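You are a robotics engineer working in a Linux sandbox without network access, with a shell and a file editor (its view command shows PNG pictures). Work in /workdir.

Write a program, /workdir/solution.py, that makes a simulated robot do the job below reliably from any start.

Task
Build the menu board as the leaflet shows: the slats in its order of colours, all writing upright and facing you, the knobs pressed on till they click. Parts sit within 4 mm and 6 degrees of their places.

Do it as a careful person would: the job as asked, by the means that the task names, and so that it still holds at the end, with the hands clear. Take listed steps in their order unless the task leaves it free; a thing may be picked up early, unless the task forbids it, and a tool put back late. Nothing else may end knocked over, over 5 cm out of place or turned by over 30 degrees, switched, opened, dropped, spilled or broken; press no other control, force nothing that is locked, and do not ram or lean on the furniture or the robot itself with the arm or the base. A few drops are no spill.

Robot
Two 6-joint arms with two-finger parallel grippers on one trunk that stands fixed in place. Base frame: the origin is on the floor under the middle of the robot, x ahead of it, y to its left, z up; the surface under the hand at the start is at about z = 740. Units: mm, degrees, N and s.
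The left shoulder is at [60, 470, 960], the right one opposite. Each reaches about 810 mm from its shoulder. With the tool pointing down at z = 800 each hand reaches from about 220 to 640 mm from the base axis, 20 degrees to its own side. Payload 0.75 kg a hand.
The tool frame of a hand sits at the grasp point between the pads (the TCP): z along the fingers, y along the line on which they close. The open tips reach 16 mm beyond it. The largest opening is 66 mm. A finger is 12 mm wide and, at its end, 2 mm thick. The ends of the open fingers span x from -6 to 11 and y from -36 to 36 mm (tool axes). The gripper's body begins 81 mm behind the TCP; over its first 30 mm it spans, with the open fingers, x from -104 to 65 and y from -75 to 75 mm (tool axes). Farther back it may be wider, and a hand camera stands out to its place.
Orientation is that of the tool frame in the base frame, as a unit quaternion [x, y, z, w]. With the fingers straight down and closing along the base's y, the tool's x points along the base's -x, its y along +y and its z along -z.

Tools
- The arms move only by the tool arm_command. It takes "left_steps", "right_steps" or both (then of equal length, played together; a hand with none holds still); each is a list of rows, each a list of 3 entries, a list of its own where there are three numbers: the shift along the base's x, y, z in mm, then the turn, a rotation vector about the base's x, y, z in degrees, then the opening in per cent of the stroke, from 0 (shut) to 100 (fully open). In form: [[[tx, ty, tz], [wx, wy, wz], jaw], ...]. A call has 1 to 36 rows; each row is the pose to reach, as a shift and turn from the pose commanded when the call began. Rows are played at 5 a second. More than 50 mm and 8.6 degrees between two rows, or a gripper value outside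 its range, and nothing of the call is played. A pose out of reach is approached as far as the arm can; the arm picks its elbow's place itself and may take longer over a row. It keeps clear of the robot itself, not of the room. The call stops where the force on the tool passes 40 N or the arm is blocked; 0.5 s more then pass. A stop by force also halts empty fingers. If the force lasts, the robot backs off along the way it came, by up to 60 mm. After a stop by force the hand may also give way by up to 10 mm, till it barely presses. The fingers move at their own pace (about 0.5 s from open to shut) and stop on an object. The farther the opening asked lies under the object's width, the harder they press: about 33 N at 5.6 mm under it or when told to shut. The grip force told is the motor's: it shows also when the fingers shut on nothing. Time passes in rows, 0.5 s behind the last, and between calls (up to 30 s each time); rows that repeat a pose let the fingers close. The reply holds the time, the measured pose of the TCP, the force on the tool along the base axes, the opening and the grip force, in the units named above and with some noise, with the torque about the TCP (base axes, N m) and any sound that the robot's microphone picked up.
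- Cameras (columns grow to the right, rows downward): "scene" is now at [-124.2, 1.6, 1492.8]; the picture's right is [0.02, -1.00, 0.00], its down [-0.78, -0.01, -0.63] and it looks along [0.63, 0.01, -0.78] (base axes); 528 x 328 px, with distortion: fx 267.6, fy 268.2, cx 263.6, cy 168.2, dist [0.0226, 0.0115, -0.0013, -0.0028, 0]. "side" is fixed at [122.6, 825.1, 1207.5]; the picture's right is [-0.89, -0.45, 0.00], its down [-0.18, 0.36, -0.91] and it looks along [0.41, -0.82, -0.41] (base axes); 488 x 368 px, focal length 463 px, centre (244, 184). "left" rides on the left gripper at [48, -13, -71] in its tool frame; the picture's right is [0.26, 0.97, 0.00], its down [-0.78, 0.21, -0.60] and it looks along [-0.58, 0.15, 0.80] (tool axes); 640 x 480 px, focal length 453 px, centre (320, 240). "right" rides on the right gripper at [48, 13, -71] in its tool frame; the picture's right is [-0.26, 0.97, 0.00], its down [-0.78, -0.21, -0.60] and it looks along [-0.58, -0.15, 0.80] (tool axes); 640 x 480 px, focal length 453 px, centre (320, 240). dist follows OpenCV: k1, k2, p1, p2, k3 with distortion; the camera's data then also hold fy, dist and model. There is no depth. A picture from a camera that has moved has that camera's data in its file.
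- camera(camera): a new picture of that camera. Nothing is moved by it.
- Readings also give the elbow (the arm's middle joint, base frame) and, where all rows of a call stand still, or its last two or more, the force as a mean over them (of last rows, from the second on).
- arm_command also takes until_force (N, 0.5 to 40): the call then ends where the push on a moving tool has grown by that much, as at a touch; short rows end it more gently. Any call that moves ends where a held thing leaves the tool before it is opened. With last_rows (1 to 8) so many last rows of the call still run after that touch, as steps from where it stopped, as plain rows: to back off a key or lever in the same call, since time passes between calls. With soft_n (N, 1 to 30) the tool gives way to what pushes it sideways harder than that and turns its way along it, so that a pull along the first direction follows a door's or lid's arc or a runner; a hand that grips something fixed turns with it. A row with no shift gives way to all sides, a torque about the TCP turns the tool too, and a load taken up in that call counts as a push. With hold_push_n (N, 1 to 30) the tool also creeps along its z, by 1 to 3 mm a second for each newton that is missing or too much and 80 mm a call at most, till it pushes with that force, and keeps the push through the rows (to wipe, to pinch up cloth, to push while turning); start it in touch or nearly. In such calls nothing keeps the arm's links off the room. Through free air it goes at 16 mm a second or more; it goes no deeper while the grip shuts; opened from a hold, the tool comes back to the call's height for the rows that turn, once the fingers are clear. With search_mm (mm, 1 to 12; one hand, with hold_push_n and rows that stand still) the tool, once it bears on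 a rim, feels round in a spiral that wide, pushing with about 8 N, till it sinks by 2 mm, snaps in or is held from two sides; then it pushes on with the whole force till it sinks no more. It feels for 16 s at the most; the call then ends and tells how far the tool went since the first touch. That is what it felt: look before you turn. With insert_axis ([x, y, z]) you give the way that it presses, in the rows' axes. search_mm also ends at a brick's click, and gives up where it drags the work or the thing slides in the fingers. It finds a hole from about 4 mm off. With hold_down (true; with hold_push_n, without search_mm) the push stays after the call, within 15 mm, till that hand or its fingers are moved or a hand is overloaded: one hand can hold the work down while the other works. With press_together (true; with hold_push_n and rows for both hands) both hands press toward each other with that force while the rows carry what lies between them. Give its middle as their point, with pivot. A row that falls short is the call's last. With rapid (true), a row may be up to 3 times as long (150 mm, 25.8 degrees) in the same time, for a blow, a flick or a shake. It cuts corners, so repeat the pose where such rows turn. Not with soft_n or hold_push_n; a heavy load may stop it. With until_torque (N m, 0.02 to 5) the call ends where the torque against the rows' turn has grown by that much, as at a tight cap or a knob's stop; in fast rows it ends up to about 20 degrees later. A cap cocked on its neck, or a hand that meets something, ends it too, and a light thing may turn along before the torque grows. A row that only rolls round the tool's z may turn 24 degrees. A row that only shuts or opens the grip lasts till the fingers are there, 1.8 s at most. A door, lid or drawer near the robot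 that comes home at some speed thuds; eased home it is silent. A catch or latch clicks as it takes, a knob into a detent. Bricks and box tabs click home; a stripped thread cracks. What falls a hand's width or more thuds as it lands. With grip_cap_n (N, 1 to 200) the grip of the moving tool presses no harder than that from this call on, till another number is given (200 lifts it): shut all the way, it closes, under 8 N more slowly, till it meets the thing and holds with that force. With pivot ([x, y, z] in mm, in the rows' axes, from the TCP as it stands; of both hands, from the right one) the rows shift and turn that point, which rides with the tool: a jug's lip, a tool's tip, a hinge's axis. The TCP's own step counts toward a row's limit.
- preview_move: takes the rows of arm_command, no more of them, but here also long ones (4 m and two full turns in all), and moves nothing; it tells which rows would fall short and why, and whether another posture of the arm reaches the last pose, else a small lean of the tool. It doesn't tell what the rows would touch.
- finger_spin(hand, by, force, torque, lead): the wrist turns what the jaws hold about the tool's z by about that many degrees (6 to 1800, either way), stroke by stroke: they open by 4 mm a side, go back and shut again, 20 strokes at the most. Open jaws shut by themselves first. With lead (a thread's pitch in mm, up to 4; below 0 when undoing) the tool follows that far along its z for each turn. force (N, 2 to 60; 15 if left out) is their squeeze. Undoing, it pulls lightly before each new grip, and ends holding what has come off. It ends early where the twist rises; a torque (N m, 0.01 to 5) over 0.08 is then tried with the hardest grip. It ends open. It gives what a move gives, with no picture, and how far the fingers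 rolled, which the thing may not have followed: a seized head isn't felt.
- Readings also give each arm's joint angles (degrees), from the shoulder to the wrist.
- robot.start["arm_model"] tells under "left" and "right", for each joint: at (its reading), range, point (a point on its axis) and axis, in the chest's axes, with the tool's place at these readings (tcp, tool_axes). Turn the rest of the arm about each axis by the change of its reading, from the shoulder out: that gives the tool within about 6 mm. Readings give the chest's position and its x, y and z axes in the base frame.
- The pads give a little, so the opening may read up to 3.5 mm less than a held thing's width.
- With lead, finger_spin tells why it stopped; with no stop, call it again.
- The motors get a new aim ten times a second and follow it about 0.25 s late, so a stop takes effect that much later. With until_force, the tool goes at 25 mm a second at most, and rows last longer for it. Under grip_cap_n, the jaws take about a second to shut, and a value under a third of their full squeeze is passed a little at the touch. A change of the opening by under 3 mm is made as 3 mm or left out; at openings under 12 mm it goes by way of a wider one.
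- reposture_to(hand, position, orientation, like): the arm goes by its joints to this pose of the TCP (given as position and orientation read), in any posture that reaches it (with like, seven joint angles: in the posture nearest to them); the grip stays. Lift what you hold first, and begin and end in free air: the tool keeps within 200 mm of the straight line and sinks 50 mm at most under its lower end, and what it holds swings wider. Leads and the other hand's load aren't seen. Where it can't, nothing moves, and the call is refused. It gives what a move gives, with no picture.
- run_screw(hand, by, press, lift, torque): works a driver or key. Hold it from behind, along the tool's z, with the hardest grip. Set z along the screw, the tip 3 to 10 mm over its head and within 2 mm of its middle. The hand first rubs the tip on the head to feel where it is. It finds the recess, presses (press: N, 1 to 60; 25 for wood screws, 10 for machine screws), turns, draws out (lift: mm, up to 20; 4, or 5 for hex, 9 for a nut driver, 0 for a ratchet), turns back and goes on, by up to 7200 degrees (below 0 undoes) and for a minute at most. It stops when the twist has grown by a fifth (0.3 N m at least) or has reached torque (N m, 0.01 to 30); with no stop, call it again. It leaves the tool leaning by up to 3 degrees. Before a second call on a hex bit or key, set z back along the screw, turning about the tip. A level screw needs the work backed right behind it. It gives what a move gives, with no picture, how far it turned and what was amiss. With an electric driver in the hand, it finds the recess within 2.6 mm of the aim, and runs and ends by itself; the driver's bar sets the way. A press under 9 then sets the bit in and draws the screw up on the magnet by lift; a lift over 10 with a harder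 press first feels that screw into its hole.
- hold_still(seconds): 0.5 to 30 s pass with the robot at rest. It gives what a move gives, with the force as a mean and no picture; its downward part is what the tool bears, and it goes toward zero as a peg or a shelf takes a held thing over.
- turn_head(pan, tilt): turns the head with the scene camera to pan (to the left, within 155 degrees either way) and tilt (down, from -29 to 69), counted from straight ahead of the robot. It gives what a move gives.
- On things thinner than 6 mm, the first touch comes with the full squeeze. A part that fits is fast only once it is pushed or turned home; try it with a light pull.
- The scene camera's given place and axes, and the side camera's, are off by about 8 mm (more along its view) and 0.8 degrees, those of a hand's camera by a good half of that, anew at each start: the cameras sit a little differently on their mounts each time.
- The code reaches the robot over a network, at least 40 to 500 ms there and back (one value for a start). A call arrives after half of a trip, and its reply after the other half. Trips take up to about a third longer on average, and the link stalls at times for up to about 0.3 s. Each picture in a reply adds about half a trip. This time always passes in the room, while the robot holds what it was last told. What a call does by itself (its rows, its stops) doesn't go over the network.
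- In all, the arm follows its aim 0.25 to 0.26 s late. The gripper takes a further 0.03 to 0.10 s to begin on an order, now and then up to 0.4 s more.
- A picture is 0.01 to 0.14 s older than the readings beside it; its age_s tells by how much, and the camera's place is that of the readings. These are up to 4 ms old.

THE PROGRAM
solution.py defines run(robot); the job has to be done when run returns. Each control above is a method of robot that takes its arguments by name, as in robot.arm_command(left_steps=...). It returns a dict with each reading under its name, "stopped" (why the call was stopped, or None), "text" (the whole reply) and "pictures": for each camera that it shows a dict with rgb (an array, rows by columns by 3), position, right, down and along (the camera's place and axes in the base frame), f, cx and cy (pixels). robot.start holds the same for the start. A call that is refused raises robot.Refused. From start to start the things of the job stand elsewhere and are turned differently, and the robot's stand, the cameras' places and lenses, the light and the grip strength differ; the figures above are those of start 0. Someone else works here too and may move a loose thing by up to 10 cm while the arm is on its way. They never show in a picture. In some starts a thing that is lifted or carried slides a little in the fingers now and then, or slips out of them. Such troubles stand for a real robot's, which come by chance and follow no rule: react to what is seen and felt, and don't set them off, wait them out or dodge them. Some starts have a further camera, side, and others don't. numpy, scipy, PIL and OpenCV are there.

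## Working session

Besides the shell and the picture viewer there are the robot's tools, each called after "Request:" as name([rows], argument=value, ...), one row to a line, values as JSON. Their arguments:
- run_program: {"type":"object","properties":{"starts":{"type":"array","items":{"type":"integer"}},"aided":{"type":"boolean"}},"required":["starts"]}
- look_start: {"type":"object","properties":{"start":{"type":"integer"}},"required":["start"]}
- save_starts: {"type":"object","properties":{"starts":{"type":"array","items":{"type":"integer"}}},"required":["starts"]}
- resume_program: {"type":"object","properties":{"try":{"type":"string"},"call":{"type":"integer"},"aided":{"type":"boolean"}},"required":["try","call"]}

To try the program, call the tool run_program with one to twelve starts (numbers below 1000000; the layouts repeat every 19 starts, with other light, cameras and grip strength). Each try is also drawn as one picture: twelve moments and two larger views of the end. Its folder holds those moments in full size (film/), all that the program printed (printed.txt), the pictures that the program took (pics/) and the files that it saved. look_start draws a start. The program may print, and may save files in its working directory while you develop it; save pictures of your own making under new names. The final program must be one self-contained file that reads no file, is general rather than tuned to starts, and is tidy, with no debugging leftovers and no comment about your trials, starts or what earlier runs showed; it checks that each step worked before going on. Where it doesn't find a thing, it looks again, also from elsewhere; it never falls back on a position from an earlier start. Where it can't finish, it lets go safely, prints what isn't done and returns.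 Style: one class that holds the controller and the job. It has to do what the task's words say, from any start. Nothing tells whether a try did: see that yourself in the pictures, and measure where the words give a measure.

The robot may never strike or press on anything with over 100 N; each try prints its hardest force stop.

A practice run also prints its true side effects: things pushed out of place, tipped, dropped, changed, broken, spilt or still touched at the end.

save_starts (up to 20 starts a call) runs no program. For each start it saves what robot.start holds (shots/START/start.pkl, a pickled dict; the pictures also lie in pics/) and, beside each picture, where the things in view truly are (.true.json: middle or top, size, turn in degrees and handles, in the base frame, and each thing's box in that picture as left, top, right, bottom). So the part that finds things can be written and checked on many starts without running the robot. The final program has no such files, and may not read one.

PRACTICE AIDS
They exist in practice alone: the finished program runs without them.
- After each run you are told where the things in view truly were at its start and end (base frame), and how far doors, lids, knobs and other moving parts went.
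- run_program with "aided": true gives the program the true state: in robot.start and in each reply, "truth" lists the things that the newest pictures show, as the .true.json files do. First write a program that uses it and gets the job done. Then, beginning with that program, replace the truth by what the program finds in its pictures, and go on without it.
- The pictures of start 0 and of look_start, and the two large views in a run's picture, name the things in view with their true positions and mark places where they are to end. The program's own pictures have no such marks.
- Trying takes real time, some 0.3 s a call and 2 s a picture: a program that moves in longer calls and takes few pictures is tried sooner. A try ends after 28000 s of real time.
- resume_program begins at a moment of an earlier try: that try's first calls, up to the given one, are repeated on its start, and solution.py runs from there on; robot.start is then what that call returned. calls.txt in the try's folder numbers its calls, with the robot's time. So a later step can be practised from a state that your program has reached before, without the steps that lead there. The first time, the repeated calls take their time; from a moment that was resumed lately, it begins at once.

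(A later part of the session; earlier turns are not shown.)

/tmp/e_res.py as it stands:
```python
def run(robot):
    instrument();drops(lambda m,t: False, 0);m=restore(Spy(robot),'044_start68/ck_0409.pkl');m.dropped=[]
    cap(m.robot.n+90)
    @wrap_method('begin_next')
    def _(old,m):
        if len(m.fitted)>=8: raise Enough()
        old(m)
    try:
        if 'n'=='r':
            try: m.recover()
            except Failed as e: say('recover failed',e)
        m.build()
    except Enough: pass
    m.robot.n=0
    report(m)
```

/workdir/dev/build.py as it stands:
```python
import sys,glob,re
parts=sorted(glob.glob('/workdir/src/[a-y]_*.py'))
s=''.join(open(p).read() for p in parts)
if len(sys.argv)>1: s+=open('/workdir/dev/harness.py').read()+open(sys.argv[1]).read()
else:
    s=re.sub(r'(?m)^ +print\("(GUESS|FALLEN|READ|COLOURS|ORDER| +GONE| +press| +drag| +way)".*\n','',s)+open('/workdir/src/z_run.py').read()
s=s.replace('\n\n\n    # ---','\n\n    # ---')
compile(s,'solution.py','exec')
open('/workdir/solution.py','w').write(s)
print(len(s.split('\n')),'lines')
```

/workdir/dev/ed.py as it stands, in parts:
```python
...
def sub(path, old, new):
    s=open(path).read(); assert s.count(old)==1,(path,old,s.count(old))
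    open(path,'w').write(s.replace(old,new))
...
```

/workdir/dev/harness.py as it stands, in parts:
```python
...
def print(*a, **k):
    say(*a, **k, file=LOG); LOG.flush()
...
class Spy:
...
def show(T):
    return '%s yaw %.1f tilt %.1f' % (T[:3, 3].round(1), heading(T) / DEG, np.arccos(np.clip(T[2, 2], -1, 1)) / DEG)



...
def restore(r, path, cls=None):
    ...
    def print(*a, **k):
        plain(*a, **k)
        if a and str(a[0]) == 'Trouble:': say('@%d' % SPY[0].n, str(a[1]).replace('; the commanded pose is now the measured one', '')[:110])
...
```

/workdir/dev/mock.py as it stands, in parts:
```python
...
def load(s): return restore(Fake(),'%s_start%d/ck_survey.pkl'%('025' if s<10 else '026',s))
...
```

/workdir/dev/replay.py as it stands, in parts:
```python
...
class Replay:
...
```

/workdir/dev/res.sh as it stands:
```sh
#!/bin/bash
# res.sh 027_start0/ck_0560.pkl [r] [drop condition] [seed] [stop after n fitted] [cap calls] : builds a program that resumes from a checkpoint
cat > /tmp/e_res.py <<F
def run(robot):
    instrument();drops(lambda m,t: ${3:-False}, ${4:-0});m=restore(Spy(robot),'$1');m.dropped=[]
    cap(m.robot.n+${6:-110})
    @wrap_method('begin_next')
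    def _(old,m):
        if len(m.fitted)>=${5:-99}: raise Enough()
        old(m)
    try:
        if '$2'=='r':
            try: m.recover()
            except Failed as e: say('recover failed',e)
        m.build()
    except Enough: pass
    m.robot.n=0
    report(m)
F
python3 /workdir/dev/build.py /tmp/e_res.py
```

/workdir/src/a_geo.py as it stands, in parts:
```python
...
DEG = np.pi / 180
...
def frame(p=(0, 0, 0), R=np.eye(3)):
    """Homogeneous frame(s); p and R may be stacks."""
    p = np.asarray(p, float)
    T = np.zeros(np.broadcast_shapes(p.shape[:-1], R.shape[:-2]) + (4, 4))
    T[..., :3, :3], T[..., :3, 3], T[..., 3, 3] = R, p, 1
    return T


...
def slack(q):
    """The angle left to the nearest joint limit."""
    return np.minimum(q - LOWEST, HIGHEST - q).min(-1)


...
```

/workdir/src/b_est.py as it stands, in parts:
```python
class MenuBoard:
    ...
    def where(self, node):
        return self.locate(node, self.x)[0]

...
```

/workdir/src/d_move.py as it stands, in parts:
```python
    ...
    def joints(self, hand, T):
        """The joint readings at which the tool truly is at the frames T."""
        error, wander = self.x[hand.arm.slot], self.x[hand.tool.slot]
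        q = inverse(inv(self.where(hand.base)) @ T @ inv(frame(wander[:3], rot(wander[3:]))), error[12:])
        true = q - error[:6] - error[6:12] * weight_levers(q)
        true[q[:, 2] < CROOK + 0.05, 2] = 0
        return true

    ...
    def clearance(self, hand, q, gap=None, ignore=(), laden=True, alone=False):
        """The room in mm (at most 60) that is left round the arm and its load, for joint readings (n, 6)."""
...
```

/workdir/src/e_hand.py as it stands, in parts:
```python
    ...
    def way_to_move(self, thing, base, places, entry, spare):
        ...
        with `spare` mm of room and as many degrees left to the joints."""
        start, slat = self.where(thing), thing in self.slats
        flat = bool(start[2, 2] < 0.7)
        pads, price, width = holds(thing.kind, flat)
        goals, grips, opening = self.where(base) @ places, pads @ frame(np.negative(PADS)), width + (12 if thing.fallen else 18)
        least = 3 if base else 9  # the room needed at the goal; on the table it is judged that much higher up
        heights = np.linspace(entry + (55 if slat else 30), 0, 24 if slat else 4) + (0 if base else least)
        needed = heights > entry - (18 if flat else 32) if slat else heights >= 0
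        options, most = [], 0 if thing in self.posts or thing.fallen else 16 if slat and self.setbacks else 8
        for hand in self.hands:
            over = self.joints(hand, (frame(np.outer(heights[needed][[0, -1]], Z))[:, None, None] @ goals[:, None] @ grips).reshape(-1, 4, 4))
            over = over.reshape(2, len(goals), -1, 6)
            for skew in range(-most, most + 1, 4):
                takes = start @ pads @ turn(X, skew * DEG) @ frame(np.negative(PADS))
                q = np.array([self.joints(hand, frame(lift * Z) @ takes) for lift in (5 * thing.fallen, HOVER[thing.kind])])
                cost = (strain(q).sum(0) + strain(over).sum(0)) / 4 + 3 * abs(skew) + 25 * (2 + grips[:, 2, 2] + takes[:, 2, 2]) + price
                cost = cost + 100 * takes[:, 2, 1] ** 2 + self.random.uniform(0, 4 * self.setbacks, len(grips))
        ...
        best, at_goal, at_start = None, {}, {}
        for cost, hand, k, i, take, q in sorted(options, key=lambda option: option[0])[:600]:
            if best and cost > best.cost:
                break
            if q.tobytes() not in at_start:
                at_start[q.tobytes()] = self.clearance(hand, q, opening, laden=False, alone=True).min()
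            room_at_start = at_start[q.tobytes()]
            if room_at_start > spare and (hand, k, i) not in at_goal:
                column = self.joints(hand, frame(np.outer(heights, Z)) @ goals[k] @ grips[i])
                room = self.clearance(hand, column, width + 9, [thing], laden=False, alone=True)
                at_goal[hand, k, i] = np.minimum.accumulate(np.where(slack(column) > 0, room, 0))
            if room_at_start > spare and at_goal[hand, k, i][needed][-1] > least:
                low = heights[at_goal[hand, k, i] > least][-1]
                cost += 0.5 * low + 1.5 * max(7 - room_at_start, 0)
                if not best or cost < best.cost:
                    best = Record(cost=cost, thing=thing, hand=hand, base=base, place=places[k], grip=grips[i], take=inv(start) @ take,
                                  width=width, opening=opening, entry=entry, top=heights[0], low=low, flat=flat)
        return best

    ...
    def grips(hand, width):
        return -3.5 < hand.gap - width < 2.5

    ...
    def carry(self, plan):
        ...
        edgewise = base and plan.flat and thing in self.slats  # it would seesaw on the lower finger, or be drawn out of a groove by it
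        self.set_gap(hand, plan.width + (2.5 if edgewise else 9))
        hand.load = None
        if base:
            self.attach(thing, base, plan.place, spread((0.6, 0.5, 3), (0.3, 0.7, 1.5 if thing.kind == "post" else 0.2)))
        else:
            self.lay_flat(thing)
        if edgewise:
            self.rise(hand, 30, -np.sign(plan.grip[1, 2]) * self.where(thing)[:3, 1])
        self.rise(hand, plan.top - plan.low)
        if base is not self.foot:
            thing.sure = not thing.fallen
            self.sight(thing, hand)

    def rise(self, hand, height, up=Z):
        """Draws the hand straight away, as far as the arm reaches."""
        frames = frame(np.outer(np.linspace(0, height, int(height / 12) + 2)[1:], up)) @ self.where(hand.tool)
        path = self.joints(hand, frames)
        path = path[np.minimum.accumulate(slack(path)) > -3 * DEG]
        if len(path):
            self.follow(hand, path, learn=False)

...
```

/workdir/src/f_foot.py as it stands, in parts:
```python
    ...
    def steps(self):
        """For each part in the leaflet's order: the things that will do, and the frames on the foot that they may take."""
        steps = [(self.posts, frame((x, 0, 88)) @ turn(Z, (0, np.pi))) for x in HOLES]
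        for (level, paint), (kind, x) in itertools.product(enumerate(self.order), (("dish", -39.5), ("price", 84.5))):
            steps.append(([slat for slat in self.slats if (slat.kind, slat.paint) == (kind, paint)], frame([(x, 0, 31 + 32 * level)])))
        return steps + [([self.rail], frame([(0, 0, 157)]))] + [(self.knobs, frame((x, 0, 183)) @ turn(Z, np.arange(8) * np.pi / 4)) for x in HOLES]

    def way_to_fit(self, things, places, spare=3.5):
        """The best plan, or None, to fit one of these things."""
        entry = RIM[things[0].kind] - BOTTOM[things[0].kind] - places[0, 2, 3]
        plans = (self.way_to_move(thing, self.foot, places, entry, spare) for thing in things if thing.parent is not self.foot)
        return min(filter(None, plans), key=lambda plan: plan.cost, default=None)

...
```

View /workdir/dev/a.png

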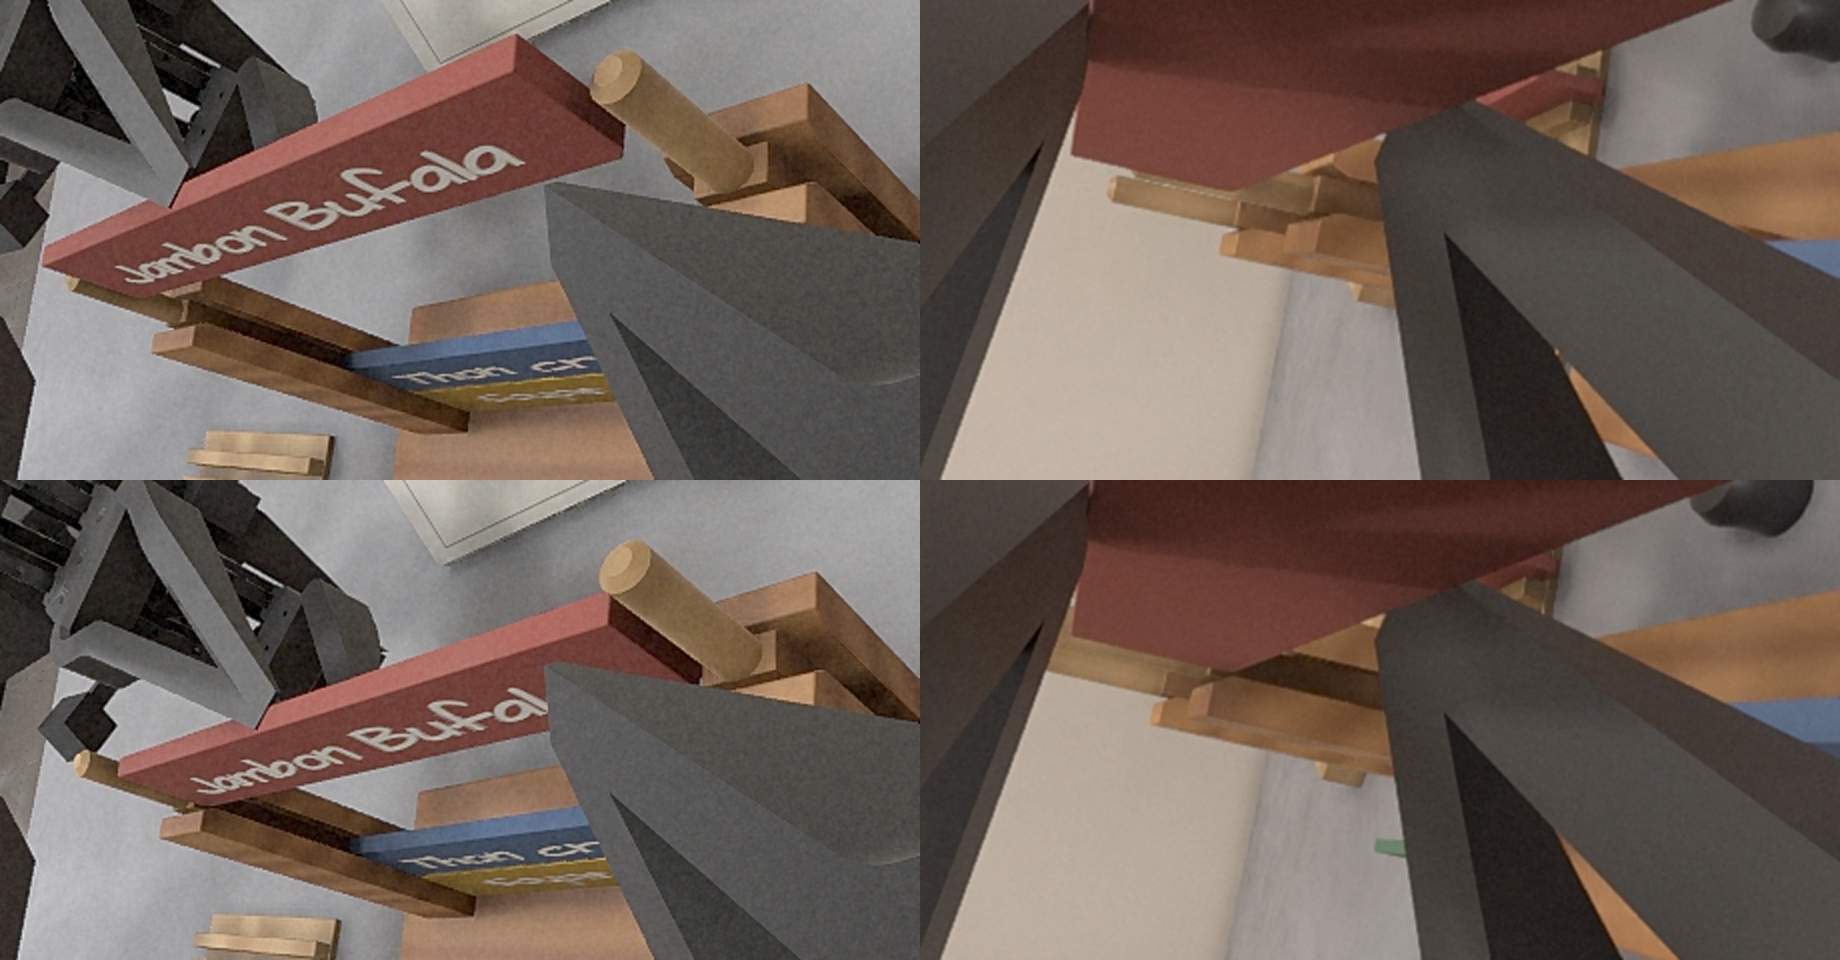

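```bash
cd /workdir; cat dev/replay.py | head -40; cat src/d_move.py
```

```text
exec(open('/workdir/dev/t15.py').read())
import glob,re
from PIL import Image
def pics(run):
    d='/workdir/runs/'+run
    calls=[int(l.split()[0]) for l in open(d+'/calls.txt') if l.split()[-1]=='camera']
    fs=sorted((f for f in glob.glob(d+'/pics/*.png') if not os.path.basename(f).startswith('000_')),key=lambda f:int(os.path.basename(f).split('_')[0]))
    return dict(zip(calls[-len(fs):],fs))
class Replay:
    n=0;truth=[]
    class Refused(Exception): pass
    def hold_still(s,seconds): return s.reading
    def camera(s,camera): return {'pictures':{camera:s.data}}
def take(m,f,gap=None):
    r=m.robot;r.data=json.load(open(f[:-3]+'json'));r.data['rgb']=np.array(Image.open(f).convert('RGB'))
    name=os.path.basename(f)[:-4].split('_')[1]
    if name=='scene': return m.picture()
    h=getattr(m,name);T=camera_frame(r.data)@inv(h.camera.pose)
    r.reading=dict(m.reading);r.reading[name+'_position']=T[:3,3];r.reading[name+'_orientation']=Rotation.from_matrix(T[:3,:3]).as_quat();r.reading['text']=''
    if gap is not None: r.reading[name+'_finger_gap']=gap
    return m.picture(h)
def steps_of(run):
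    d='/workdir/runs/'+run;cks=sorted(int(f[-8:-4]) for f in glob.glob(d+'/ck_[0-9][0-9][0-9][0-9].pkl'))
    for l in open(d+'/log.txt'):
        g=re.match(r'(FIT|ASIDE|DRAG) (\w+) call (\d+)',l)
        if g and int(g[3])-1 in cks: yield g[1],g[2],int(g[3])
def ends_stat(m,v,t):
    e=m.expected_edges(v,[t],m.x)
    if len(e.owner)<3: return np.zeros(6,int)
    px,mo=m.predict(v,[t],e,m.x);off=edge_offsets(v,e,px,np.full(len(px),3.));hit=np.abs(off)<0.3+2*np.hypot(0.4,0.15*v.f[0]/e.depth);out=[hit.sum(),len(hit)]
    for a in (0,1):
        d=mo[:,:,t.slot.start+a];k=np.abs((d*e.normal).sum(1))>0.6*np.linalg.norm(d,axis=1);out+=[(hit&k).sum(),k.sum()]
    return np.array(out)

    # ------------------------------------------------------------ planning

    def other(self, hand):
        return self.left if hand is self.right else self.right

    def joints(self, hand, T):
        """The joint readings at which the tool truly is at the frames T."""
        error, wander = self.x[hand.arm.slot], self.x[hand.tool.slot]
        q = inverse(inv(self.where(hand.base)) @ T @ inv(frame(wander[:3], rot(wander[3:]))), error[12:])
        true = q - error[:6] - error[6:12] * weight_levers(q)
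        true[q[:, 2] < CROOK + 0.05, 2] = 0
        return true

    def arm_balls(self, hand, q, gap=None):
        """Balls round the gripper, the forearm and the upper arm, for joint readings (n, 6)."""
        error, base = self.x[hand.arm.slot], self.where(hand.base)
        tool, points, _ = forward(q + error[:6] + error[6:12] * weight_levers(q + error[:6]), error[12:])
        shoulder, elbow, wrist = np.moveaxis(apply(base, points[:, 1:4]), 1, 0)
        links = np.concatenate([np.linspace(shoulder, elbow, 6, axis=1), np.linspace(elbow, wrist, 9, axis=1)], 1)
        gripper = carried(base @ tool, gripper_balls(hand.gap if gap is None else gap, hand.side))
        return np.concatenate([gripper, np.pad(links, ((0, 0), (0, 0), (0, 1)), constant_values=42)], 1)

    def room_at(self, centres, things, radii=0.0):
        """How far (at most 60 mm) balls are from the nearest of the things."""
        gaps = np.full(len(centres), 60.0) + radii
        for thing in things:
            local, corners = apply(inv(self.where(thing)), centres), corners_of(thing.solids)
            near = np.flatnonzero(np.maximum(corners[0] - local, local - corners[-1]).max(1) < gaps)
            for body in thing.solids if len(near) else ():
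                outside = np.abs(local[near] - body.middle) - body.half
                gaps[near] = np.minimum(gaps[near], np.linalg.norm(np.maximum(outside, 0), axis=1) + np.minimum(outside.max(1), 0))
        return gaps - radii

    def room_round(self, thing, frames):
        """How far the thing would be from all others at each of these frames."""
        points = apply(frames, np.vstack([points_of(thing.solids), skin(thing.solids, 200)[0]]))
        return self.room_at(points.reshape(-1, 3), [other for other in self.things if other is not thing]).reshape(points.shape[:-1]).min(-1)

    def clearance(self, hand, q, gap=None, ignore=(), laden=True, alone=False):
        """The room in mm (at most 60) that is left round the arm and its load, for joint readings (n, 6)."""
        balls = self.arm_balls(hand, q, gap)
        outlying, forearm = balls[:, balls[0, :, 3] < 30, None], balls[:, None, -9:-2, :3]
        room = np.minimum(60, 5 * (np.linalg.norm(outlying[..., :3] - forearm, axis=-1) - outlying[..., 3] - 31).min((1, 2)))
        if hand.load and laden:
            error = self.x[hand.arm.slot]
            tool = self.where(hand.base) @ forward(q + error[:6] + error[6:12] * weight_levers(q + error[:6]), error[12:])[0]
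            balls = np.concatenate([carried(tool @ inv(self.where(hand.tool)) @ self.where(hand.load), thing_balls(hand.load.solids)), balls], 1)
        centres, radii = balls[:, :-15, :3], balls[0, :-15, 3]
        stand = (np.abs(centres - self.STAND.middle) - self.STAND.half).max(-1)
        blind = len(hand.visited) < 2 or any(post not in self.things for post in self.posts)  # then it keeps above the tallest part
        room = np.minimum(room, (np.minimum(stand, np.minimum(centres[..., 2] - TABLE - 210 * blind, centres[..., 1] - self.WALL)) - radii).min(1))
        room = np.minimum(room, balls[:, -15:-9, 1].min(1) - self.WALL - 80)  # the upper arm is crooked
        centres, radii = balls[..., :3].reshape(-1, 3), balls[..., 3].ravel()
        gaps = self.room_at(centres, [thing for thing in self.things if thing is not hand.load and thing not in ignore], radii)
        if not alone:
            theirs = self.arm_balls(self.other(hand), self.other(hand).q[None])[0]
            theirs, big = theirs[theirs[:, 3] > 7], radii > 7
            gaps[big] = np.minimum(gaps[big], (cdist(centres[big], theirs[:, :3]) - theirs[:, 3]).min(1) - radii[big] - 35)
        return np.minimum(room, gaps.reshape(len(q), -1).min(1))

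    STAND, WALL = box((-300, 175), (-700, 700), (0, 840), PLAIN), -635.0

    def route(self, hand, goal, margin):
        """Joint readings on a free way to `goal`. Near its ends the way may be as narrow as they are."""
        ends = np.array([hand.q, goal])
        narrow = self.clearance(hand, ends) - 2
        if narrow[1] < -2:
            raise Failed(f"the {hand.name} arm has no room where it should go")

        def free(q):
            away = cdist(q * SWEEP, ends * SWEEP)
            least = np.maximum(narrow + 0.12 * away, np.minimum(narrow + 0.4 * away, 0)).min(1)
            return (self.clearance(hand, q) >= np.minimum(least, margin)) & ((slack(q) > 0) | (away.min(1) < 60))

        def line(a, b):
            return np.linspace(a, b, int(np.linalg.norm((b - a) * SWEEP) / 16) + 2)

        if free(line(*ends)).all():
            return line(*ends)[1:]
        tools = hand.shoulder @ forward(ends)[0]
        for count in (60, 250):
            raised = [inverse(inv(hand.shoulder) @ frame(height * Z) @ tools) for height in (25, 50, 90, 150, 220)]
            scattered = ends[0] + self.random.uniform(-0.1, 1.1, (count, 1)) * (ends[1] - ends[0]) + self.random.normal(
                (0, -0.25, 0, 0, 0, 0), np.array([0.2, 0.25, 0.3, 0.25, 0.3, 0.3]) * (count / 60) ** 0.4, (count, 6))
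            nodes = np.vstack(raised + [scattered])
            nodes = np.vstack([ends, nodes[free(nodes)]])
            cost, checked = cdist(nodes * SWEEP, nodes * SWEEP) ** 1.05 + 15, {}
            while len(checked) < 2 * count:
                distance, before = dijkstra(cost, indices=0, return_predecessors=True)
                if np.isinf(distance[1]):
                    break
                way = [1]
                while way[0]:
                    way.insert(0, before[way[0]])
                for a, b in zip(way, way[1:]):
                    if (a, b) not in checked:
                        checked[a, b] = free(line(nodes[a], nodes[b])).all()
                    if not checked[a, b]:
                        cost[a, b] = cost[b, a] = 0
                        break
                else:
                    return np.vstack([line(nodes[a], nodes[b])[1:] for a, b in zip(way, way[1:])])
        raise Failed(f"the {hand.name} arm finds no free way")

    def viewpoints(self, hand, points, distance, margin, low, facing):
        """Joint readings from which the hand's camera sees the points well, best first: unlike its last ones, and on the side `facing`."""
        n = 5000
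        bearing, rise = self.random.uniform(-np.pi, np.pi, n), np.arcsin(self.random.uniform(np.sin(low * DEG), 1, n))
        R = rot(np.outer(bearing, Z)) @ rot(np.outer(np.pi / 2 + rise, Y)) @ rot(np.outer(self.random.uniform(-np.pi, np.pi, n), Z))
        far = distance * self.random.uniform(0.9, 1.4, n)
        cameras = frame(points.mean(0) - far[:, None] * (R @ (0, -0.2, 0.98)), R)
        mount = inv(self.where(hand.tool)) @ self.where(hand.camera)
        q = self.joints(hand, cameras @ inv(mount))
        q, cameras, far = (value[(slack(q) > 4 * DEG) & (q[:, 4] > 25 * DEG)] for value in (q, cameras, far))
        local = apply(inv(cameras), points)
        fingers = carried(inv(mount), gripper_balls(hand.gap, hand.side))
        shown = (np.abs(local[..., :2]) < local[..., 2:] * (0.64, 0.47)).all(-1) & ~behind_balls(0 * Z, local, fingers[fingers[:, 2] > 25] + (0, 0, 0, 1))
        cost = 0.5 * far / distance + np.linalg.norm((q - hand.q) * SWEEP, axis=1) / 4000 + 2.5 * cameras[:, :3, 2] @ facing
        for earlier in hand.visited[-5:]:
            cost += np.exp(-np.linalg.norm(q - earlier, axis=1) ** 2 / (45 * DEG) ** 2)
        best = np.argsort(cost - 2 * shown.mean(1))[:150]
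        best = best[self.clearance(hand, q[best]) > margin][:50] if len(best) else best
        placed = self.placed(self.things)
        theirs = self.arm_balls(self.other(hand), self.other(hand).q[None])[0]
        for k in best:
            eye = cameras[k, :3, 3]
            shown[k] &= (cast(eye, points - eye, placed)[0] > 1 - 25 / far[k]) & ~behind_balls(eye, points, theirs, 0 if facing.any() else 100)
        return q[sorted((k for k in best if shown[k].any()), key=lambda k: cost[k] - 2 * shown[k].mean())]

    # ------------------------------------------------------------ moving

    def take_reading(self, reply):
        self.reading = reply
        self.heard += "".join(sound for sound in ("snap", "click") if sound in reply["text"])
        for hand in self.hands:
            self.moved_to(hand, self.read_joints(hand))
            hand.gap = reply[hand.name + "_finger_gap"]

    def send(self, hand, frames, **options):
        """Plays commanded tool frames, one to a row."""
        rows = [hand.command]
        for T in frames:
            distance, angle = apart(rows[-1], T)
            rows += list(between(rows[-1], T, np.linspace(0, 1, int(max(distance / 45, angle / (8 * DEG))) + 2)[1:]))
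        for first in range(1, len(rows), 36):
            steps = [[(T - hand.command)[:3, 3].tolist(), (rotvec(T[:3, :3] @ hand.command[:3, :3].T) / DEG).tolist(), hand.jaw]
                     for T in rows[first:first + 36]]
            self.take_reading(self.robot.arm_command(**{hand.name + "_steps": steps}, **options))
            hand.command = rows[first + len(steps) - 1]
            if self.reading["stopped"] or "out of reach" in self.reading["text"]:
                hand.command = self.read_pose(hand)
                raise Failed(f"the {hand.name} arm was stopped: {self.reading['stopped'] or 'it fell short'}")

    def take_command(self, hand):
        """Draws the hand up and in a little by a move to a stated pose, so that its commanded pose is known."""
        hand.command = now = self.read_pose(hand)
        inward = (hand.shoulder - now)[:3, 3] * (1, 1, 0)
        for share in (0, 0.04, 0.1):
            T = frame(20 * Z + share * inward) @ now
            with contextlib.suppress(self.robot.Refused):
                self.take_reading(self.robot.reposture_to(hand=hand.name, position=T[:3, 3].tolist(), like=list(self.reading[hand.name + "_joint angles"]),
                                                          orientation=Rotation.from_matrix(T[:3, :3]).as_quat().tolist()))
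                hand.command = T
                return

    def drag_terms(self, q, way):
        """Each joint trails its command by an offset, by friction against its way, and by its sag."""
        return np.stack([np.ones(6), way, weight_levers(q[None])[0]], 1)

    def follow(self, hand, path, learn=True):
        """Moves through the joint readings `path`, commanding each joint ahead by what it trails."""
        commands, last, driven = [], hand.q, np.zeros(6, bool)
        for q in path:
            moving = np.abs(q - last) > 0.07 * DEG
            hand.way, last, driven = np.where(moving, np.sign(q - last), hand.way), np.where(moving, q, last), driven | moving
            commands.append(last + (self.drag_terms(q, hand.way) * hand.drag).sum(1))
        self.send(hand, hand.shoulder @ forward(np.array(commands + commands[-1:]))[0])
        for j, terms in enumerate(self.drag_terms(hand.q, hand.way) if learn else ()):
            doubt = hand.drag_doubt[j]
            doubt += np.diag(np.square([0.05, 0.02, 0.02]))
            gain = doubt @ terms / (terms @ doubt @ terms + (0.15 if driven[j] else 0.4) ** 2)
            hand.drag[j] += gain * np.clip(last[j] - hand.q[j], -2 * DEG, 2 * DEG)
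            doubt -= np.outer(gain, terms @ doubt)

    def inch(self, hand, point, shift, yaw=0.0):
        """Shifts a point that rides on the tool a little. The elbow and the wrist move the finest, and will do for a tool that points down."""
        _, points, axes = (value[0] for value in forward(hand.q[None] + self.x[hand.arm.slot][:6]))
        motion, n = np.c_[np.cross(axes, point - apply(self.where(hand.base), points)), axes[:, ::-1]], 4 if axes[5, 2] < -0.45 else 6
        change = np.r_[np.zeros(6 - n), np.linalg.solve(motion[-n:, :n].T, np.r_[shift, yaw, 0, 0][:n])]
        way = np.where(np.abs(change) > 0.04 * DEG, np.sign(change), hand.way) * (np.arange(6) >= 6 - n)
        q = inverse(inv(hand.shoulder) @ hand.command[None]) + change + (way - hand.way) * hand.drag[:, 1] * (1, 1, 0.7, 0.7, 0.7, 0.7)
        hand.way = way
        self.send(hand, hand.shoulder @ forward(q)[0])

    def travel(self, hand, goal, margin=22):
        path = self.route(hand, goal, margin)
        self.follow(hand, path[(len(path) - 1) % 3::3])

    def glide(self, hand, T, step=12, **options):
        """Moves the tool straight to where it truly is at T."""
        now = self.where(hand.tool)
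        distance, angle = apart(now, T)
        path = self.joints(hand, between(now, T, np.linspace(0, 1, int(max(distance, 200 * angle) / step) + 2)[1:]))
        if slack(path).min() < -3 * DEG:
            raise Failed(f"the {hand.name} arm can't reach")
        self.follow(hand, path, **options)

    def set_gap(self, hand, gap, **options):
        hand.jaw = float(np.clip(gap / 0.66, 0, 100))
        self.send(hand, [hand.command] * 4, **options)
```

```bash
cd /workdir; cat dev/t15.py | head -20; cat > dev/t53.py <<'E'
exec(open('/workdir/dev/replay.py').read())
m=restore(Replay(),'045_start68/ck_0453.pkl');h=m.left;p=h.plan
print(p.flat,p.low,p.top,p.entry,show(p.grip),p.grip[:3,:3])
T=frame(p.low*Z)@m.where(m.foot)@p.place@p.grip
d=-np.sign(p.grip[1,2])*m.where(p.thing)[:3,1];print(d,T)
for k in (0,10,20,30): q=m.joints(h,(frame(k*d)@T)[None]);print(k,q/DEG,slack(q)/DEG)
for k in (0,10,20,30): q=m.joints(h,(frame(-k*T[:3,2])@T)[None]);print(k,q/DEG,slack(q)/DEG)
print(m.where(h.tool))
E
cd dev; python3 t53.py; sed -n 260,330p ../src/a_geo.py | grep -n "LIMITS\|def slack" ; grep -n -A14 "^def slack" ../src/a_geo.py;  grep -n "LIMITS\|^CROOK\|^PARKED" ../src/a_geo.py
```

```text
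import pickle,numpy as np,sys,glob,json,cv2
src=''.join(open(p).read() for p in sorted(glob.glob('/workdir/src/[a-y]_*.py')))+open('/workdir/dev/harness.py').read()
__name__='offline';exec(src)
class Fake:
    n=0
    def camera(self,camera):
        d=json.load(open(self.file+'.json'));d['rgb']=cv2.imread(self.file+'.png')[:,:,::-1];return {'pictures':{camera:d}}
def shot(m,h,file):
    m.robot.file=file;d=json.load(open(file+'.json'))
    told=frame(d["position"], Rotation.from_matrix(np.column_stack([d["right"], d["down"], d["along"]])).as_matrix())
    T=told@inv(h.camera.pose);m.reading[h.name+'_position']=T[:3,3];m.reading[h.name+'_orientation']=Rotation.from_matrix(T[:3,:3]).as_quat()
    return m.picture(h)
def residuals(m,v,t):
    e=m.expected_edges(v,[t],m.x);px=project(v,e.points)[0];o=edge_offsets(v,e,px,np.full(len(px),4.))
    key=np.round(np.arctan2(e.normal[:,1],e.normal[:,0])/DEG/30).astype(int)*1000+e.solid
    for k in np.unique(key):
        s=key==k
        if s.sum()>2 and np.isfinite(o[s]).any(): print('  ',t.kind,'solid',e.solid[s][0],'n',s.sum(),'local',e.local[s].mean(0).round(),'depth %.0f'%e.depth[s].mean(),'off med %.2f sd %.2f'%(np.nanmedian(o[s]),np.nanstd(o[s])))
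True 41.73913043478261 120.0 65.0 [-24.2  14.    0. ] yaw -126.0 tilt 90.0 [[-0.59  0.    0.81]
 [-0.81  0.   -0.59]
 [-0.   -1.   -0.  ]]
[ 1.   -0.01 -0.  ] [[ -0.8   -0.    -0.59 462.38]
 [  0.59   0.    -0.8   82.1 ]
 [  0.    -1.     0.   892.42]
 [  0.     0.     0.     1.  ]]
0 [[-22.94  66.46  49.56 -87.13 102.09  25.2 ]] [0.54]
10 [[-22.55  69.19  43.85 -87.59 102.72  22.2 ]] [-2.19]
20 [[-22.18  72.53  36.89 -88.24 103.36  18.54]] [-5.53]
30 [[-21.81  77.3   27.08 -89.3  104.05  13.39]] [-10.3]
0 [[-22.94  66.46  49.56 -87.13 102.09  25.2 ]] [0.54]
10 [[-21.97  67.1   48.23 -86.84 103.03  24.58]] [-0.1]
20 [[-21.01  67.81  46.74 -86.59 103.98  23.88]] [-0.81]
30 [[-20.05  68.61  45.09 -86.38 104.94  23.09]] [-1.61]
[[ -0.8   -0.02  -0.59 465.22]
 [  0.59   0.    -0.8   81.39]
 [  0.02  -1.     0.01 961.99]
 [  0.     0.     0.     1.  ]]
564:def slack(q):
565-    """The angle left to the nearest joint limit."""
566-    return np.minimum(q - LOWEST, HIGHEST - q).min(-1)
567-
568-
569-def strain(q):
570-    """A cost for postures near a limit, a straight elbow or a straight wrist."""
571-    near = np.maximum(np.array([10, 10, 25, 15, 25, 15]) - np.minimum(q - LOWEST, HIGHEST - q) / DEG, 0)
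572-    return 0.05 * (near ** 2).sum(-1)
573-
574-
525:CROOK = np.arctan2(60, 300)
529:PARKED = np.array([0, -25, 110, 0, 85, 0]) * DEG
```

```bash
cd /workdir; cat dev/ed.py; cat dev/t50.py; python3 - <<'E'
exec(open('/workdir/dev/ed.py').read())
sub(E,'''                column = self.joints(hand, frame(np.outer(heights, Z)) @ goals[k] @ grips[i])
                room = self.clearance(hand, column, width + 9, [thing], laden=False, alone=True)
                at_goal[hand, k, i] = np.minimum.accumulate(np.where(slack(column) > 0, room, 0))
''','''                column = frame(np.outer(heights, Z)) @ goals[k] @ frame(-np.sign(grips[i, 1, 2]) * backs)[:, None] @ grips[i]
                column = self.joints(hand, column.reshape(-1, 4, 4))
                room = self.clearance(hand, column, width + 9, [thing], laden=False, alone=True)
                at_goal[hand, k, i] = np.minimum.accumulate(np.where(slack(column) > 0, room, 0).reshape(len(backs), -1).min(0))
''')
sub(E,'''        options, most = [], 0 if thing in self.posts''','''        backs = np.outer((0, 20) if base and slat and flat else (0,), Y)  # from a slat held by its edges, the hand backs off level
        options, most = [], 0 if thing in self.posts''')
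sub(E,"self.rise(hand, 30, -np.sign(plan.grip[1, 2])","self.rise(hand, 20, -np.sign(plan.grip[1, 2])")
E
grep -n "backs" src/e_hand.py
```

```text
A,B,C,D,E,F=['/workdir/src/'+x for x in('a_geo.py','b_est.py','c_find.py','d_move.py','e_hand.py','f_foot.py')]
H='/workdir/dev/harness.py'
def sub(path, old, new):
    s=open(path).read(); assert s.count(old)==1,(path,old,s.count(old))
    open(path,'w').write(s.replace(old,new))
def between_(path, a, b, new):
    s=open(path).read(); i=s.index(a); j=s.index(b,i) if b else len(s)
    open(path,'w').write(s[:i]+new+s[j:])
L='/workdir/src/e_lost.py'
exec(open('mock.py').read())
import re
rng=np.random.default_rng(int(sys.argv[1]));kinds=sys.argv[3:]
runs=['036_start%d'%s for s in (51,52,54,55,56,58,59,60)]+['040_start61','040_start64','040_start66']
cases=[]
for run in runs:
    for l in open('/workdir/runs/'+run+'/log.txt'):
        g=re.match(r'FIT (\w+) call (\d+)',l)
        if g and g[1] in kinds and os.path.exists('/workdir/runs/%s/ck_%04d.pkl'%(run,int(g[2])-1)): cases.append('%s/ck_%04d.pkl'%(run,int(g[2])-1))
tot=collections.Counter()
for c in rng.choice(cases,int(sys.argv[2])):
    m=restore(Fake(),c);things,places=m.steps()[len(m.fitted)];p=m.way_to_fit(things,places,1)
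    if not p: print('no plan at all',c);continue
    t=p.thing;a=m.where(t)[:3,3];b=(m.where(m.foot)@places[0])[:3,3]
    for _ in range(200):
        pos=a+rng.uniform(0,1)*(b-a)+rng.normal(0,35,3)
        side=turn(X,rng.choice([-1,1])*np.pi/2)@(turn(Z,rng.integers(4)*np.pi/2) if t.kind in('post','knob') else np.eye(4))
        T=settled(t.solids,frame(pos)@turn(Z,-np.pi/2+rng.normal(0,.7 if t.kind in('dish','price') else 3))@side)
        if pos[0]>m.front and m.room_at(apply(T,thing_balls(t.solids)[:,:3]),[o for o in m.things if o is not t]).min()>0: break
    m.attach(t,None,T,spread(0,0));t.fallen=True;t0=time.time()
    room=m.room_at(apply(T,thing_balls(t.solids)[:,:3]),[o for o in m.things if o is not t]).min()
    p=m.way_to_fit([t],places,1);how='direct'
    if not p:
        mv=m.make_way([t],[footing(m.where(m.foot))]);p=mv and mv[1];how=mv[0].__name__ if p else 'NONE pick=%s'%bool(m.way_to_move(t,None,T[None],0,2))
    tot[t.kind,how]+=1
    print(c[4:],t.kind,len(m.fitted),T[:2,3].round(),'yaw %.0f'%(heading(T)/DEG),'up',T[2,:3].round(),'room %.0f'%room,how,*((p.hand.name,'cost %.0f low %.0f'%(p.cost,p.low),(m.joints(p.hand,(m.where(p.base)@p.place@p.grip)[None])[0]/DEG).round()) if p and how!='rake' else (p.shift,) if p else ()),'%.0fs'%(time.time()-t0),flush=True)
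print(sorted(tot.items()))
21:        backs = np.outer((0, 20) if base and slat and flat else (0,), Y)  # from a slat held by its edges, the hand backs off level
22:        options, most = [], 0 if thing in self.posts or thing.fallen else 16 if slat and self.setbacks else 8
30:                cost = cost + 100 * takes[:, 2, 1] ** 2 + self.random.uniform(0, 4 * self.setbacks, len(grips))
42:                column = frame(np.outer(heights, Z)) @ goals[k] @ frame(-np.sign(grips[i, 1, 2]) * backs)[:, None] @ grips[i]
45:                at_goal[hand, k, i] = np.minimum.accumulate(np.where(slack(column) > 0, room, 0).reshape(len(backs), -1).min(0))
60:            if shift > 2 and not self.setbacks:
267:            cost = strain(q).mean(0) + 150 * (1 + tools[:, 2, 2]) + self.random.uniform(0, 4 * self.setbacks, len(tools))
284:        if not self.heard and self.setbacks < 3:
```

```bash
cd /workdir; dev/res.sh 044_start68/ck_0409.pkl n False 0 8 75; cd dev; (timeout 900 python3 t50.py 5 24 dish price > /tmp/t50.txt 2>&1 &)
```

```text
2245 lines
```

Request:
resume_program(try="044_start68", call=409, aided=true)

```text
start 68: the program ran to its end; ended at 936 s after 78 calls; force stops 0; side effects: none; picture: runs/046_start68/film.png
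truly, at the start (base frame, mm): menu board foot middle [455.0, 41.0, 755.0], turned -83.0 degrees; grooved post middle [273.0, -311.0, 839.0], turned -118.0 degrees; grooved post middle [344.0, -348.0, 839.0], turned -118.0 degrees; grooved post middle [415.0, -385.0, 839.0], turned -118.0 degrees; dish slat middle [364.0, 296.0, 761.0], turned -94.0 degrees; dish slat middle [245.0, 305.0, 761.0], turned -94.0 degrees; dish slat middle [424.0, 292.0, 761.0], turned -94.0 degrees; dish slat middle [305.0, 300.0, 761.0], turned -94.0 degrees; price slat middle [423.0, -208.0, 761.0], turned -86.0 degrees; price slat middle [542.0, -199.0, 761.0], turned -86.0 degrees; price slat middle [363.0, -213.0, 761.0], turned -86.0 degrees; price slat middle [483.0, -204.0, 761.0], turned -86.0 degrees; top rail middle [296.0, 17.0, 753.0], turned 90.0 degrees; post knob middle [286.0, -225.0, 753.0], turned -89.0 degrees; post knob middle [221.0, -68.0, 753.0], turned 93.0 degrees; post knob middle [356.0, -77.0, 753.0], turned -38.0 degrees
truly, at the end (base frame, mm): menu board foot middle [444.0, 17.0, 755.0], turned -91.0 degrees; grooved post middle [443.0, -107.0, 843.0], turned 89.0 degrees; grooved post middle [444.0, -29.0, 843.0], turned 90.0 degrees; grooved post middle [445.0, 140.0, 843.0], turned -91.0 degrees; dish slat middle [444.0, 55.0, 786.0], turned -90.0 degrees; dish slat middle [445.0, 57.0, 818.0], turned -91.0 degrees; dish slat middle [536.0, 298.0, 743.0], turned -88.0 degrees; dish slat middle [302.0, 301.0, 761.0], turned -94.0 degrees; price slat middle [444.0, -67.0, 786.0], turned -90.0 degrees; price slat middle [443.0, -69.0, 818.0], turned -91.0 degrees; price slat middle [357.0, -215.0, 761.0], turned -85.0 degrees; price slat middle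 [477.0, -206.0, 761.0], turned -86.0 degrees; top rail middle [296.0, 17.0, 753.0], turned 90.0 degrees; post knob middle [286.0, -225.0, 753.0], turned -89.0 degrees; post knob middle [221.0, -68.0, 753.0], turned 93.0 degrees; post knob middle [356.0, -77.0, 753.0], turned -38.0 degrees
END fitted 7 pressed [] calls 0
```

```bash
cd /workdir; cat /tmp/t50.txt; grep -v inch runs/046_start68/log.txt | cut -c1-220
```

```text
start60/ck_0339.pkl price 6 [ 512. -133.] yaw -137 up [-0. -1.  0.] room 7 direct right cost 60 low 66 [  68.   56.   95. -104.   82.   57.] 1s
start61/ck_0568.pkl dish 9 [441. 137.] yaw -90 up [ 0. -1.  0.] room 4 rake [ 41.57 -24.     0.  ] 2s
start51/ck_0259.pkl price 4 [460. -63.] yaw -89 up [0. 1. 0.] room 13 rake [33.94 33.94  0.  ] 1s
start61/ck_0605.pkl price 10 [ 506. -140.] yaw -58 up [0. 1. 0.] room 9 direct right cost 65 low 15 [ 30.  61.  63.  81. 102. -39.] 1s
start58/ck_0309.pkl price 4 [ 477. -131.] yaw -116 up [-0. -1. -0.] room 5 direct right cost 91 low 96 [ 72.  62.  88. -96.  88.  61.] 0s
start58/ck_0459.pkl price 8 [ 303. -165.] yaw -107 up [0. 1. 0.] room 24 direct right cost 84 low 42 [ 25.  68.  56.  81. 108. -34.] 0s
start59/ck_0554.pkl price 10 [ 581. -213.] yaw -115 up [-0. -1.  0.] room 19 direct right cost 35 low 15 [  82.   42.  110. -110.   80. -117.] 0s
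start55/ck_0316.pkl price 4 [ 379. -142.] yaw -99 up [ 0. -1.  0.] room 10 direct right cost 75 low 96 [  84.   58.  102. -103.   84. -110.] 2s
start66/ck_0483.pkl dish 9 [454.  30.] yaw -96 up [-0.  1.  0.] room 18 direct left cost 46 low 15 [-33.  63.  60. -83.  99.  34.] 0s
start51/ck_0369.pkl dish 7 [450. 210.] yaw -87 up [-0.  1.  0.] room 6 direct left cost 59 low 16 [-25.  62.  68. -74. 103.  43.] 0s
start55/ck_0278.pkl dish 3 [379. 191.] yaw -51 up [0. 1. 0.] room 2 carry left cost 99 low 9 [-48.  58.  53.  -4.  67.  48.] 2s
start56/ck_0431.pkl price 4 [ 354. -202.] yaw -92 up [-0.  1.  0.] room 8 direct right cost 87 low 72 [ 28.  74.  57.  75. 109. 135.] 1s
start59/ck_0371.pkl dish 5 [425.  84.] yaw -72 up [0. 1. 0.] room 2 carry left cost 32 low 9 [-45.  60.  50.   8.  75.  60.] 1s
start56/ck_0504.pkl price 6 [ 463. -181.] yaw -97 up [ 0.  1. -0.] room 18 direct right cost 68 low 40 [ 28.  69.  62.  76. 109. 136.] 0s
start52/ck_0299.pkl price 6 [ 521. -296.] yaw -41 up [ 0. -1. -0.] room 15 direct right cost 36 low 13 [  70.   67.   65.  -88.   97. -138.] 1s
start51/ck_0331.pkl price 6 [466. -78.] yaw -92 up [0. 1. 0.] room 3 rake [28.  48.5  0. ] 2s
start51/ck_0221.pkl dish 3 [447. 217.] yaw -82 up [0. 1. 0.] room 5 direct left cost 79 low 56 [-24.  72.  62. -73. 103.  47.] 0s
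start51/ck_0369.pkl dish 7 [493. 278.] yaw -153 up [ 0. -1. -0.] room 18 direct left cost 43 low 31 [-76.  50.  98.  97.  85. -58.] 1s
start52/ck_0374.pkl price 8 [ 303. -166.] yaw -44 up [0. 1. 0.] room 27 rake [ 0. 24.  0.] 16s
start66/ck_0519.pkl price 10 [ 418. -189.] yaw -141 up [-0. -1.  0.] room 1 rake [67.88 67.88  0.  ] 1s
start54/ck_0257.pkl dish 3 [480. 154.] yaw -39 up [ 0. -1.  0.] room 5 direct left cost 75 low 96 [-74.  64.  84.  92.  88. -54.] 1s
start60/ck_0267.pkl price 4 [340. -54.] yaw -77 up [0. 1. 0.] room 15 rake [-24.   0.   0.] 17s
start61/ck_0418.pkl dish 5 [452. 114.] yaw -74 up [ 0. -1. -0.] room 5 direct left cost 65 low 66 [-78.  60.  84.  93.  89. -59.] 1s
start54/ck_0401.pkl dish 7 [515.  62.] yaw -52 up [-0.  1.  0.] room 30 carry left cost 33 low 9 [-31.  57.  58. -23.  60.  76.] 1s
[(('dish', 'carry'), 3), (('dish', 'direct'), 6), (('dish', 'rake'), 1), (('price', 'direct'), 9), (('price', 'rake'), 5)]
    look 410 scene !dish:14/33 !dish:9/34 !dish:0/31 !post:12/24 !price:9/17 !price:2/15 !price:0/15
RAKE call 410 left [32.    0.    0.02] [476.9 291.2 763.5] yaw 30.0 tilt 180.0 from [480. 293. 743.] yaw -87.3 tilt 90.0
    look 419 scene !dish:14/33 !dish:11/34 !dish:2/31 !post:14/24 !post:14/25 !price:10/17 !price:2/15 !price:0/15
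    look 423 scene !dish:14/33 !dish:11/34 !dish:3/31 !post:13/24 !price:10/17 !price:2/15 !price:0/15
FALLEN dish [510.6 292.  745.8] yaw -87.9 tilt 96.8 0.28 [0.34]
FALLEN dish [512.3 290.9 743.7] yaw 92.3 tilt 88.0 0.32 [0.35 0.39]
ADOPT call 429 dish [512.3 290.9 743. ] yaw -87.7 tilt 90.0 up [0. 1. 0.] on None true [508. 288. 743.] yaw -88 tilt 90
READ dish [ nan 0.06  nan 0.08]
RAKE call 432 left [ 16.97 -16.97   0.01] [509.1 289.1 763.5] yaw 30.0 tilt 180.0 from [512.2 290.9 743. ] yaw -87.4 tilt 90.0
    look 441 scene !dish:14/33 !dish:13/34 !dish:1/31 !post:14/24 !post:13/25 !price:8/17 !price:2/15 !price:0/15
    look 445 scene !dish:14/33 !dish:11/34 !dish:3/31 !post:14/24 !price:8/17 !price:2/15 !price:0/15
FALLEN dish [532.2 279.5 745.6] yaw -87.2 tilt 99.0 0.27 [0.33]
FALLEN dish [533.3 278.8 743.7] yaw -87.2 tilt 87.7 0.28 [0.33 0.31]
ADOPT call 451 dish [533.3 278.8 743. ] yaw -87.2 tilt 90.0 up [-0.  1. -0.] on None true [529. 275. 743.] yaw -87 tilt 90
READ dish [ nan 0.14  nan 0.09]
RAKE call 454 left [16.97 16.97  0.04] [530.3 277.4 763.5] yaw 30.0 tilt 180.0 from [533.4 279.2 743. ] yaw -87.3 tilt 90.0
    look 463 scene !dish:14/33 !dish:13/34 !dish:1/31 !post:14/24 !post:14/25 !price:9/17 !price:2/15 !price:0/15
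    look 467 scene !dish:13/33 !dish:11/34 !dish:2/31 !post:14/24 !price:9/17 !price:3/15 !price:0/15
FALLEN dish [548.9 286.6 745.9] yaw 92.9 tilt 81.9 0.28 [0.35]
FALLEN dish [550.8 287.3 743.9] yaw 92.6 tilt 86.9 0.31 [0.35 0.39]
ADOPT call 473 dish [550.8 287.3 743. ] yaw -87.4 tilt 90.0 up [ 0.  1. -0.] on None true [546. 284. 743.] yaw -88 tilt 90
READ dish [ nan 0.14  nan 0.11]
RAKE call 476 left [-12.    20.78   0.01] [547.5 286.1 763.5] yaw 30.0 tilt 180.0 from [550.6 287.9 743. ] yaw -87.9 tilt 90.0
    look 485 scene !dish:14/33 !dish:14/34 !dish:1/31 !post:14/24 !price:2/15 !price:0/15
```

```bash
cd /workdir; grep -n "LOWEST" src/*.py | head; python3 - <<'E'
import pickle
d=pickle.load(open('/workdir/shots/0/start.pkl','rb'))
print([j['range'] for j in d['arm_model']['left']['joints']] if 'joints' in d['arm_model']['left'] else d['arm_model']['left'])
E
python3 - <<'E'
exec(open('/workdir/dev/ed.py').read())
sub(E,"np.where(slack(column) > 0, room, 0).reshape(len(backs), -1).min(0))","np.where(slack(column) > limits, room, 0).reshape(len(backs), -1).min(0))")
sub(E,'''        backs = np.outer((0, 20) if base and slat and flat else (0,), Y)  # from a slat held by its edges, the hand backs off level
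''','''        backs = np.outer((0, 12) if base and slat and flat else (0,), Y)  # from a slat held by its edges, the hand backs off level
        limits = np.repeat(-0.2 * DEG * backs[:, 1], len(heights))
''')
sub(E,"self.rise(hand, 20, -np.sign(plan.grip[1, 2])","self.rise(hand, 12, -np.sign(plan.grip[1, 2])")
E
cat > dev/t53.py <<'E'
exec(open('/workdir/dev/replay.py').read())
m=restore(Replay(),'044_start68/ck_0409.pkl');things,places=m.steps()[len(m.fitted)]
p=m.way_to_fit(things,places,1);h=p.hand
print(p.flat,p.low,p.top,p.entry,show(p.grip),p.cost)
T=frame(p.low*Z)@m.where(m.foot)@p.place@p.grip
d=-np.sign(p.grip[1,2])*(m.where(m.foot)@p.place)[:3,1];print(d)
for k in (0,6,12): q=m.joints(h,(frame(k*d)@T)[None]);print(k,q/DEG,slack(q)/DEG)
E
cd dev; python3 t53.py
```

```text
src/a_geo.py:526:LOWEST = np.array([-150, -95, 22, -165, 11, -171]) * DEG
src/a_geo.py:566:    return np.minimum(q - LOWEST, HIGHEST - q).min(-1)
src/a_geo.py:571:    near = np.maximum(np.array([10, 10, 25, 15, 25, 15]) - np.minimum(q - LOWEST, HIGHEST - q) / DEG, 0)
{'at': [54.83, 31.19, 0.0, 52.31, 0.07, 97.88, 54.48], 'range': [[-175.0, 175.0], [-104.0, 70.0], [0.0, 0.0], [2.0, 178.0], [-175.0, 175.0], [-105.0, 126.0], [-175.0, 175.0]], 'point': [[60.0, 470.0, -48.0], [60.0, 470.0, 0.0], [60.0, 470.0, 0.0], [178.8, 301.3, 225.8], [293.3, 138.9, 248.4], [350.5, 57.7, 259.7], [348.9, 59.7, 155.0]], 'axis': [[0.0, 0.0, -1.0], [0.8175, 0.5759, 0.0], [0.0, 0.0, 0.0], [0.8175, 0.5759, 0.0], [-0.5722, 0.8123, -0.1131], [0.8176, 0.5758, -0.0013], [0.015, -0.0191, 0.9997]], 'slides': [False, False, False, False, False, False, False], 'tcp': [347.6, 61.5, 60.0], 'tool_axes': [[-0.9999, 0.0055, 0.0143], [0.0058, 0.9998, 0.019], [-0.0142, 0.0191, -0.9997]]}
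True 52.173913043478265 120.0 65.0 [-24.2  14.    0. ] yaw -126.0 tilt 90.0 83.43208917393864
[ 1.   -0.01 -0.  ]
0 [[-22.96  65.51  49.75 -87.52 102.23  24.43]] [1.49]
6 [[-22.73  67.09  46.44 -87.78 102.6   22.69]] [-0.09]
12 [[-22.5   68.85  42.78 -88.1  102.96  20.78]] [-1.85]
```

```bash
cd /workdir; dev/res.sh 044_start68/ck_0409.pkl n False 0 8 55
```

```text
2246 lines
```

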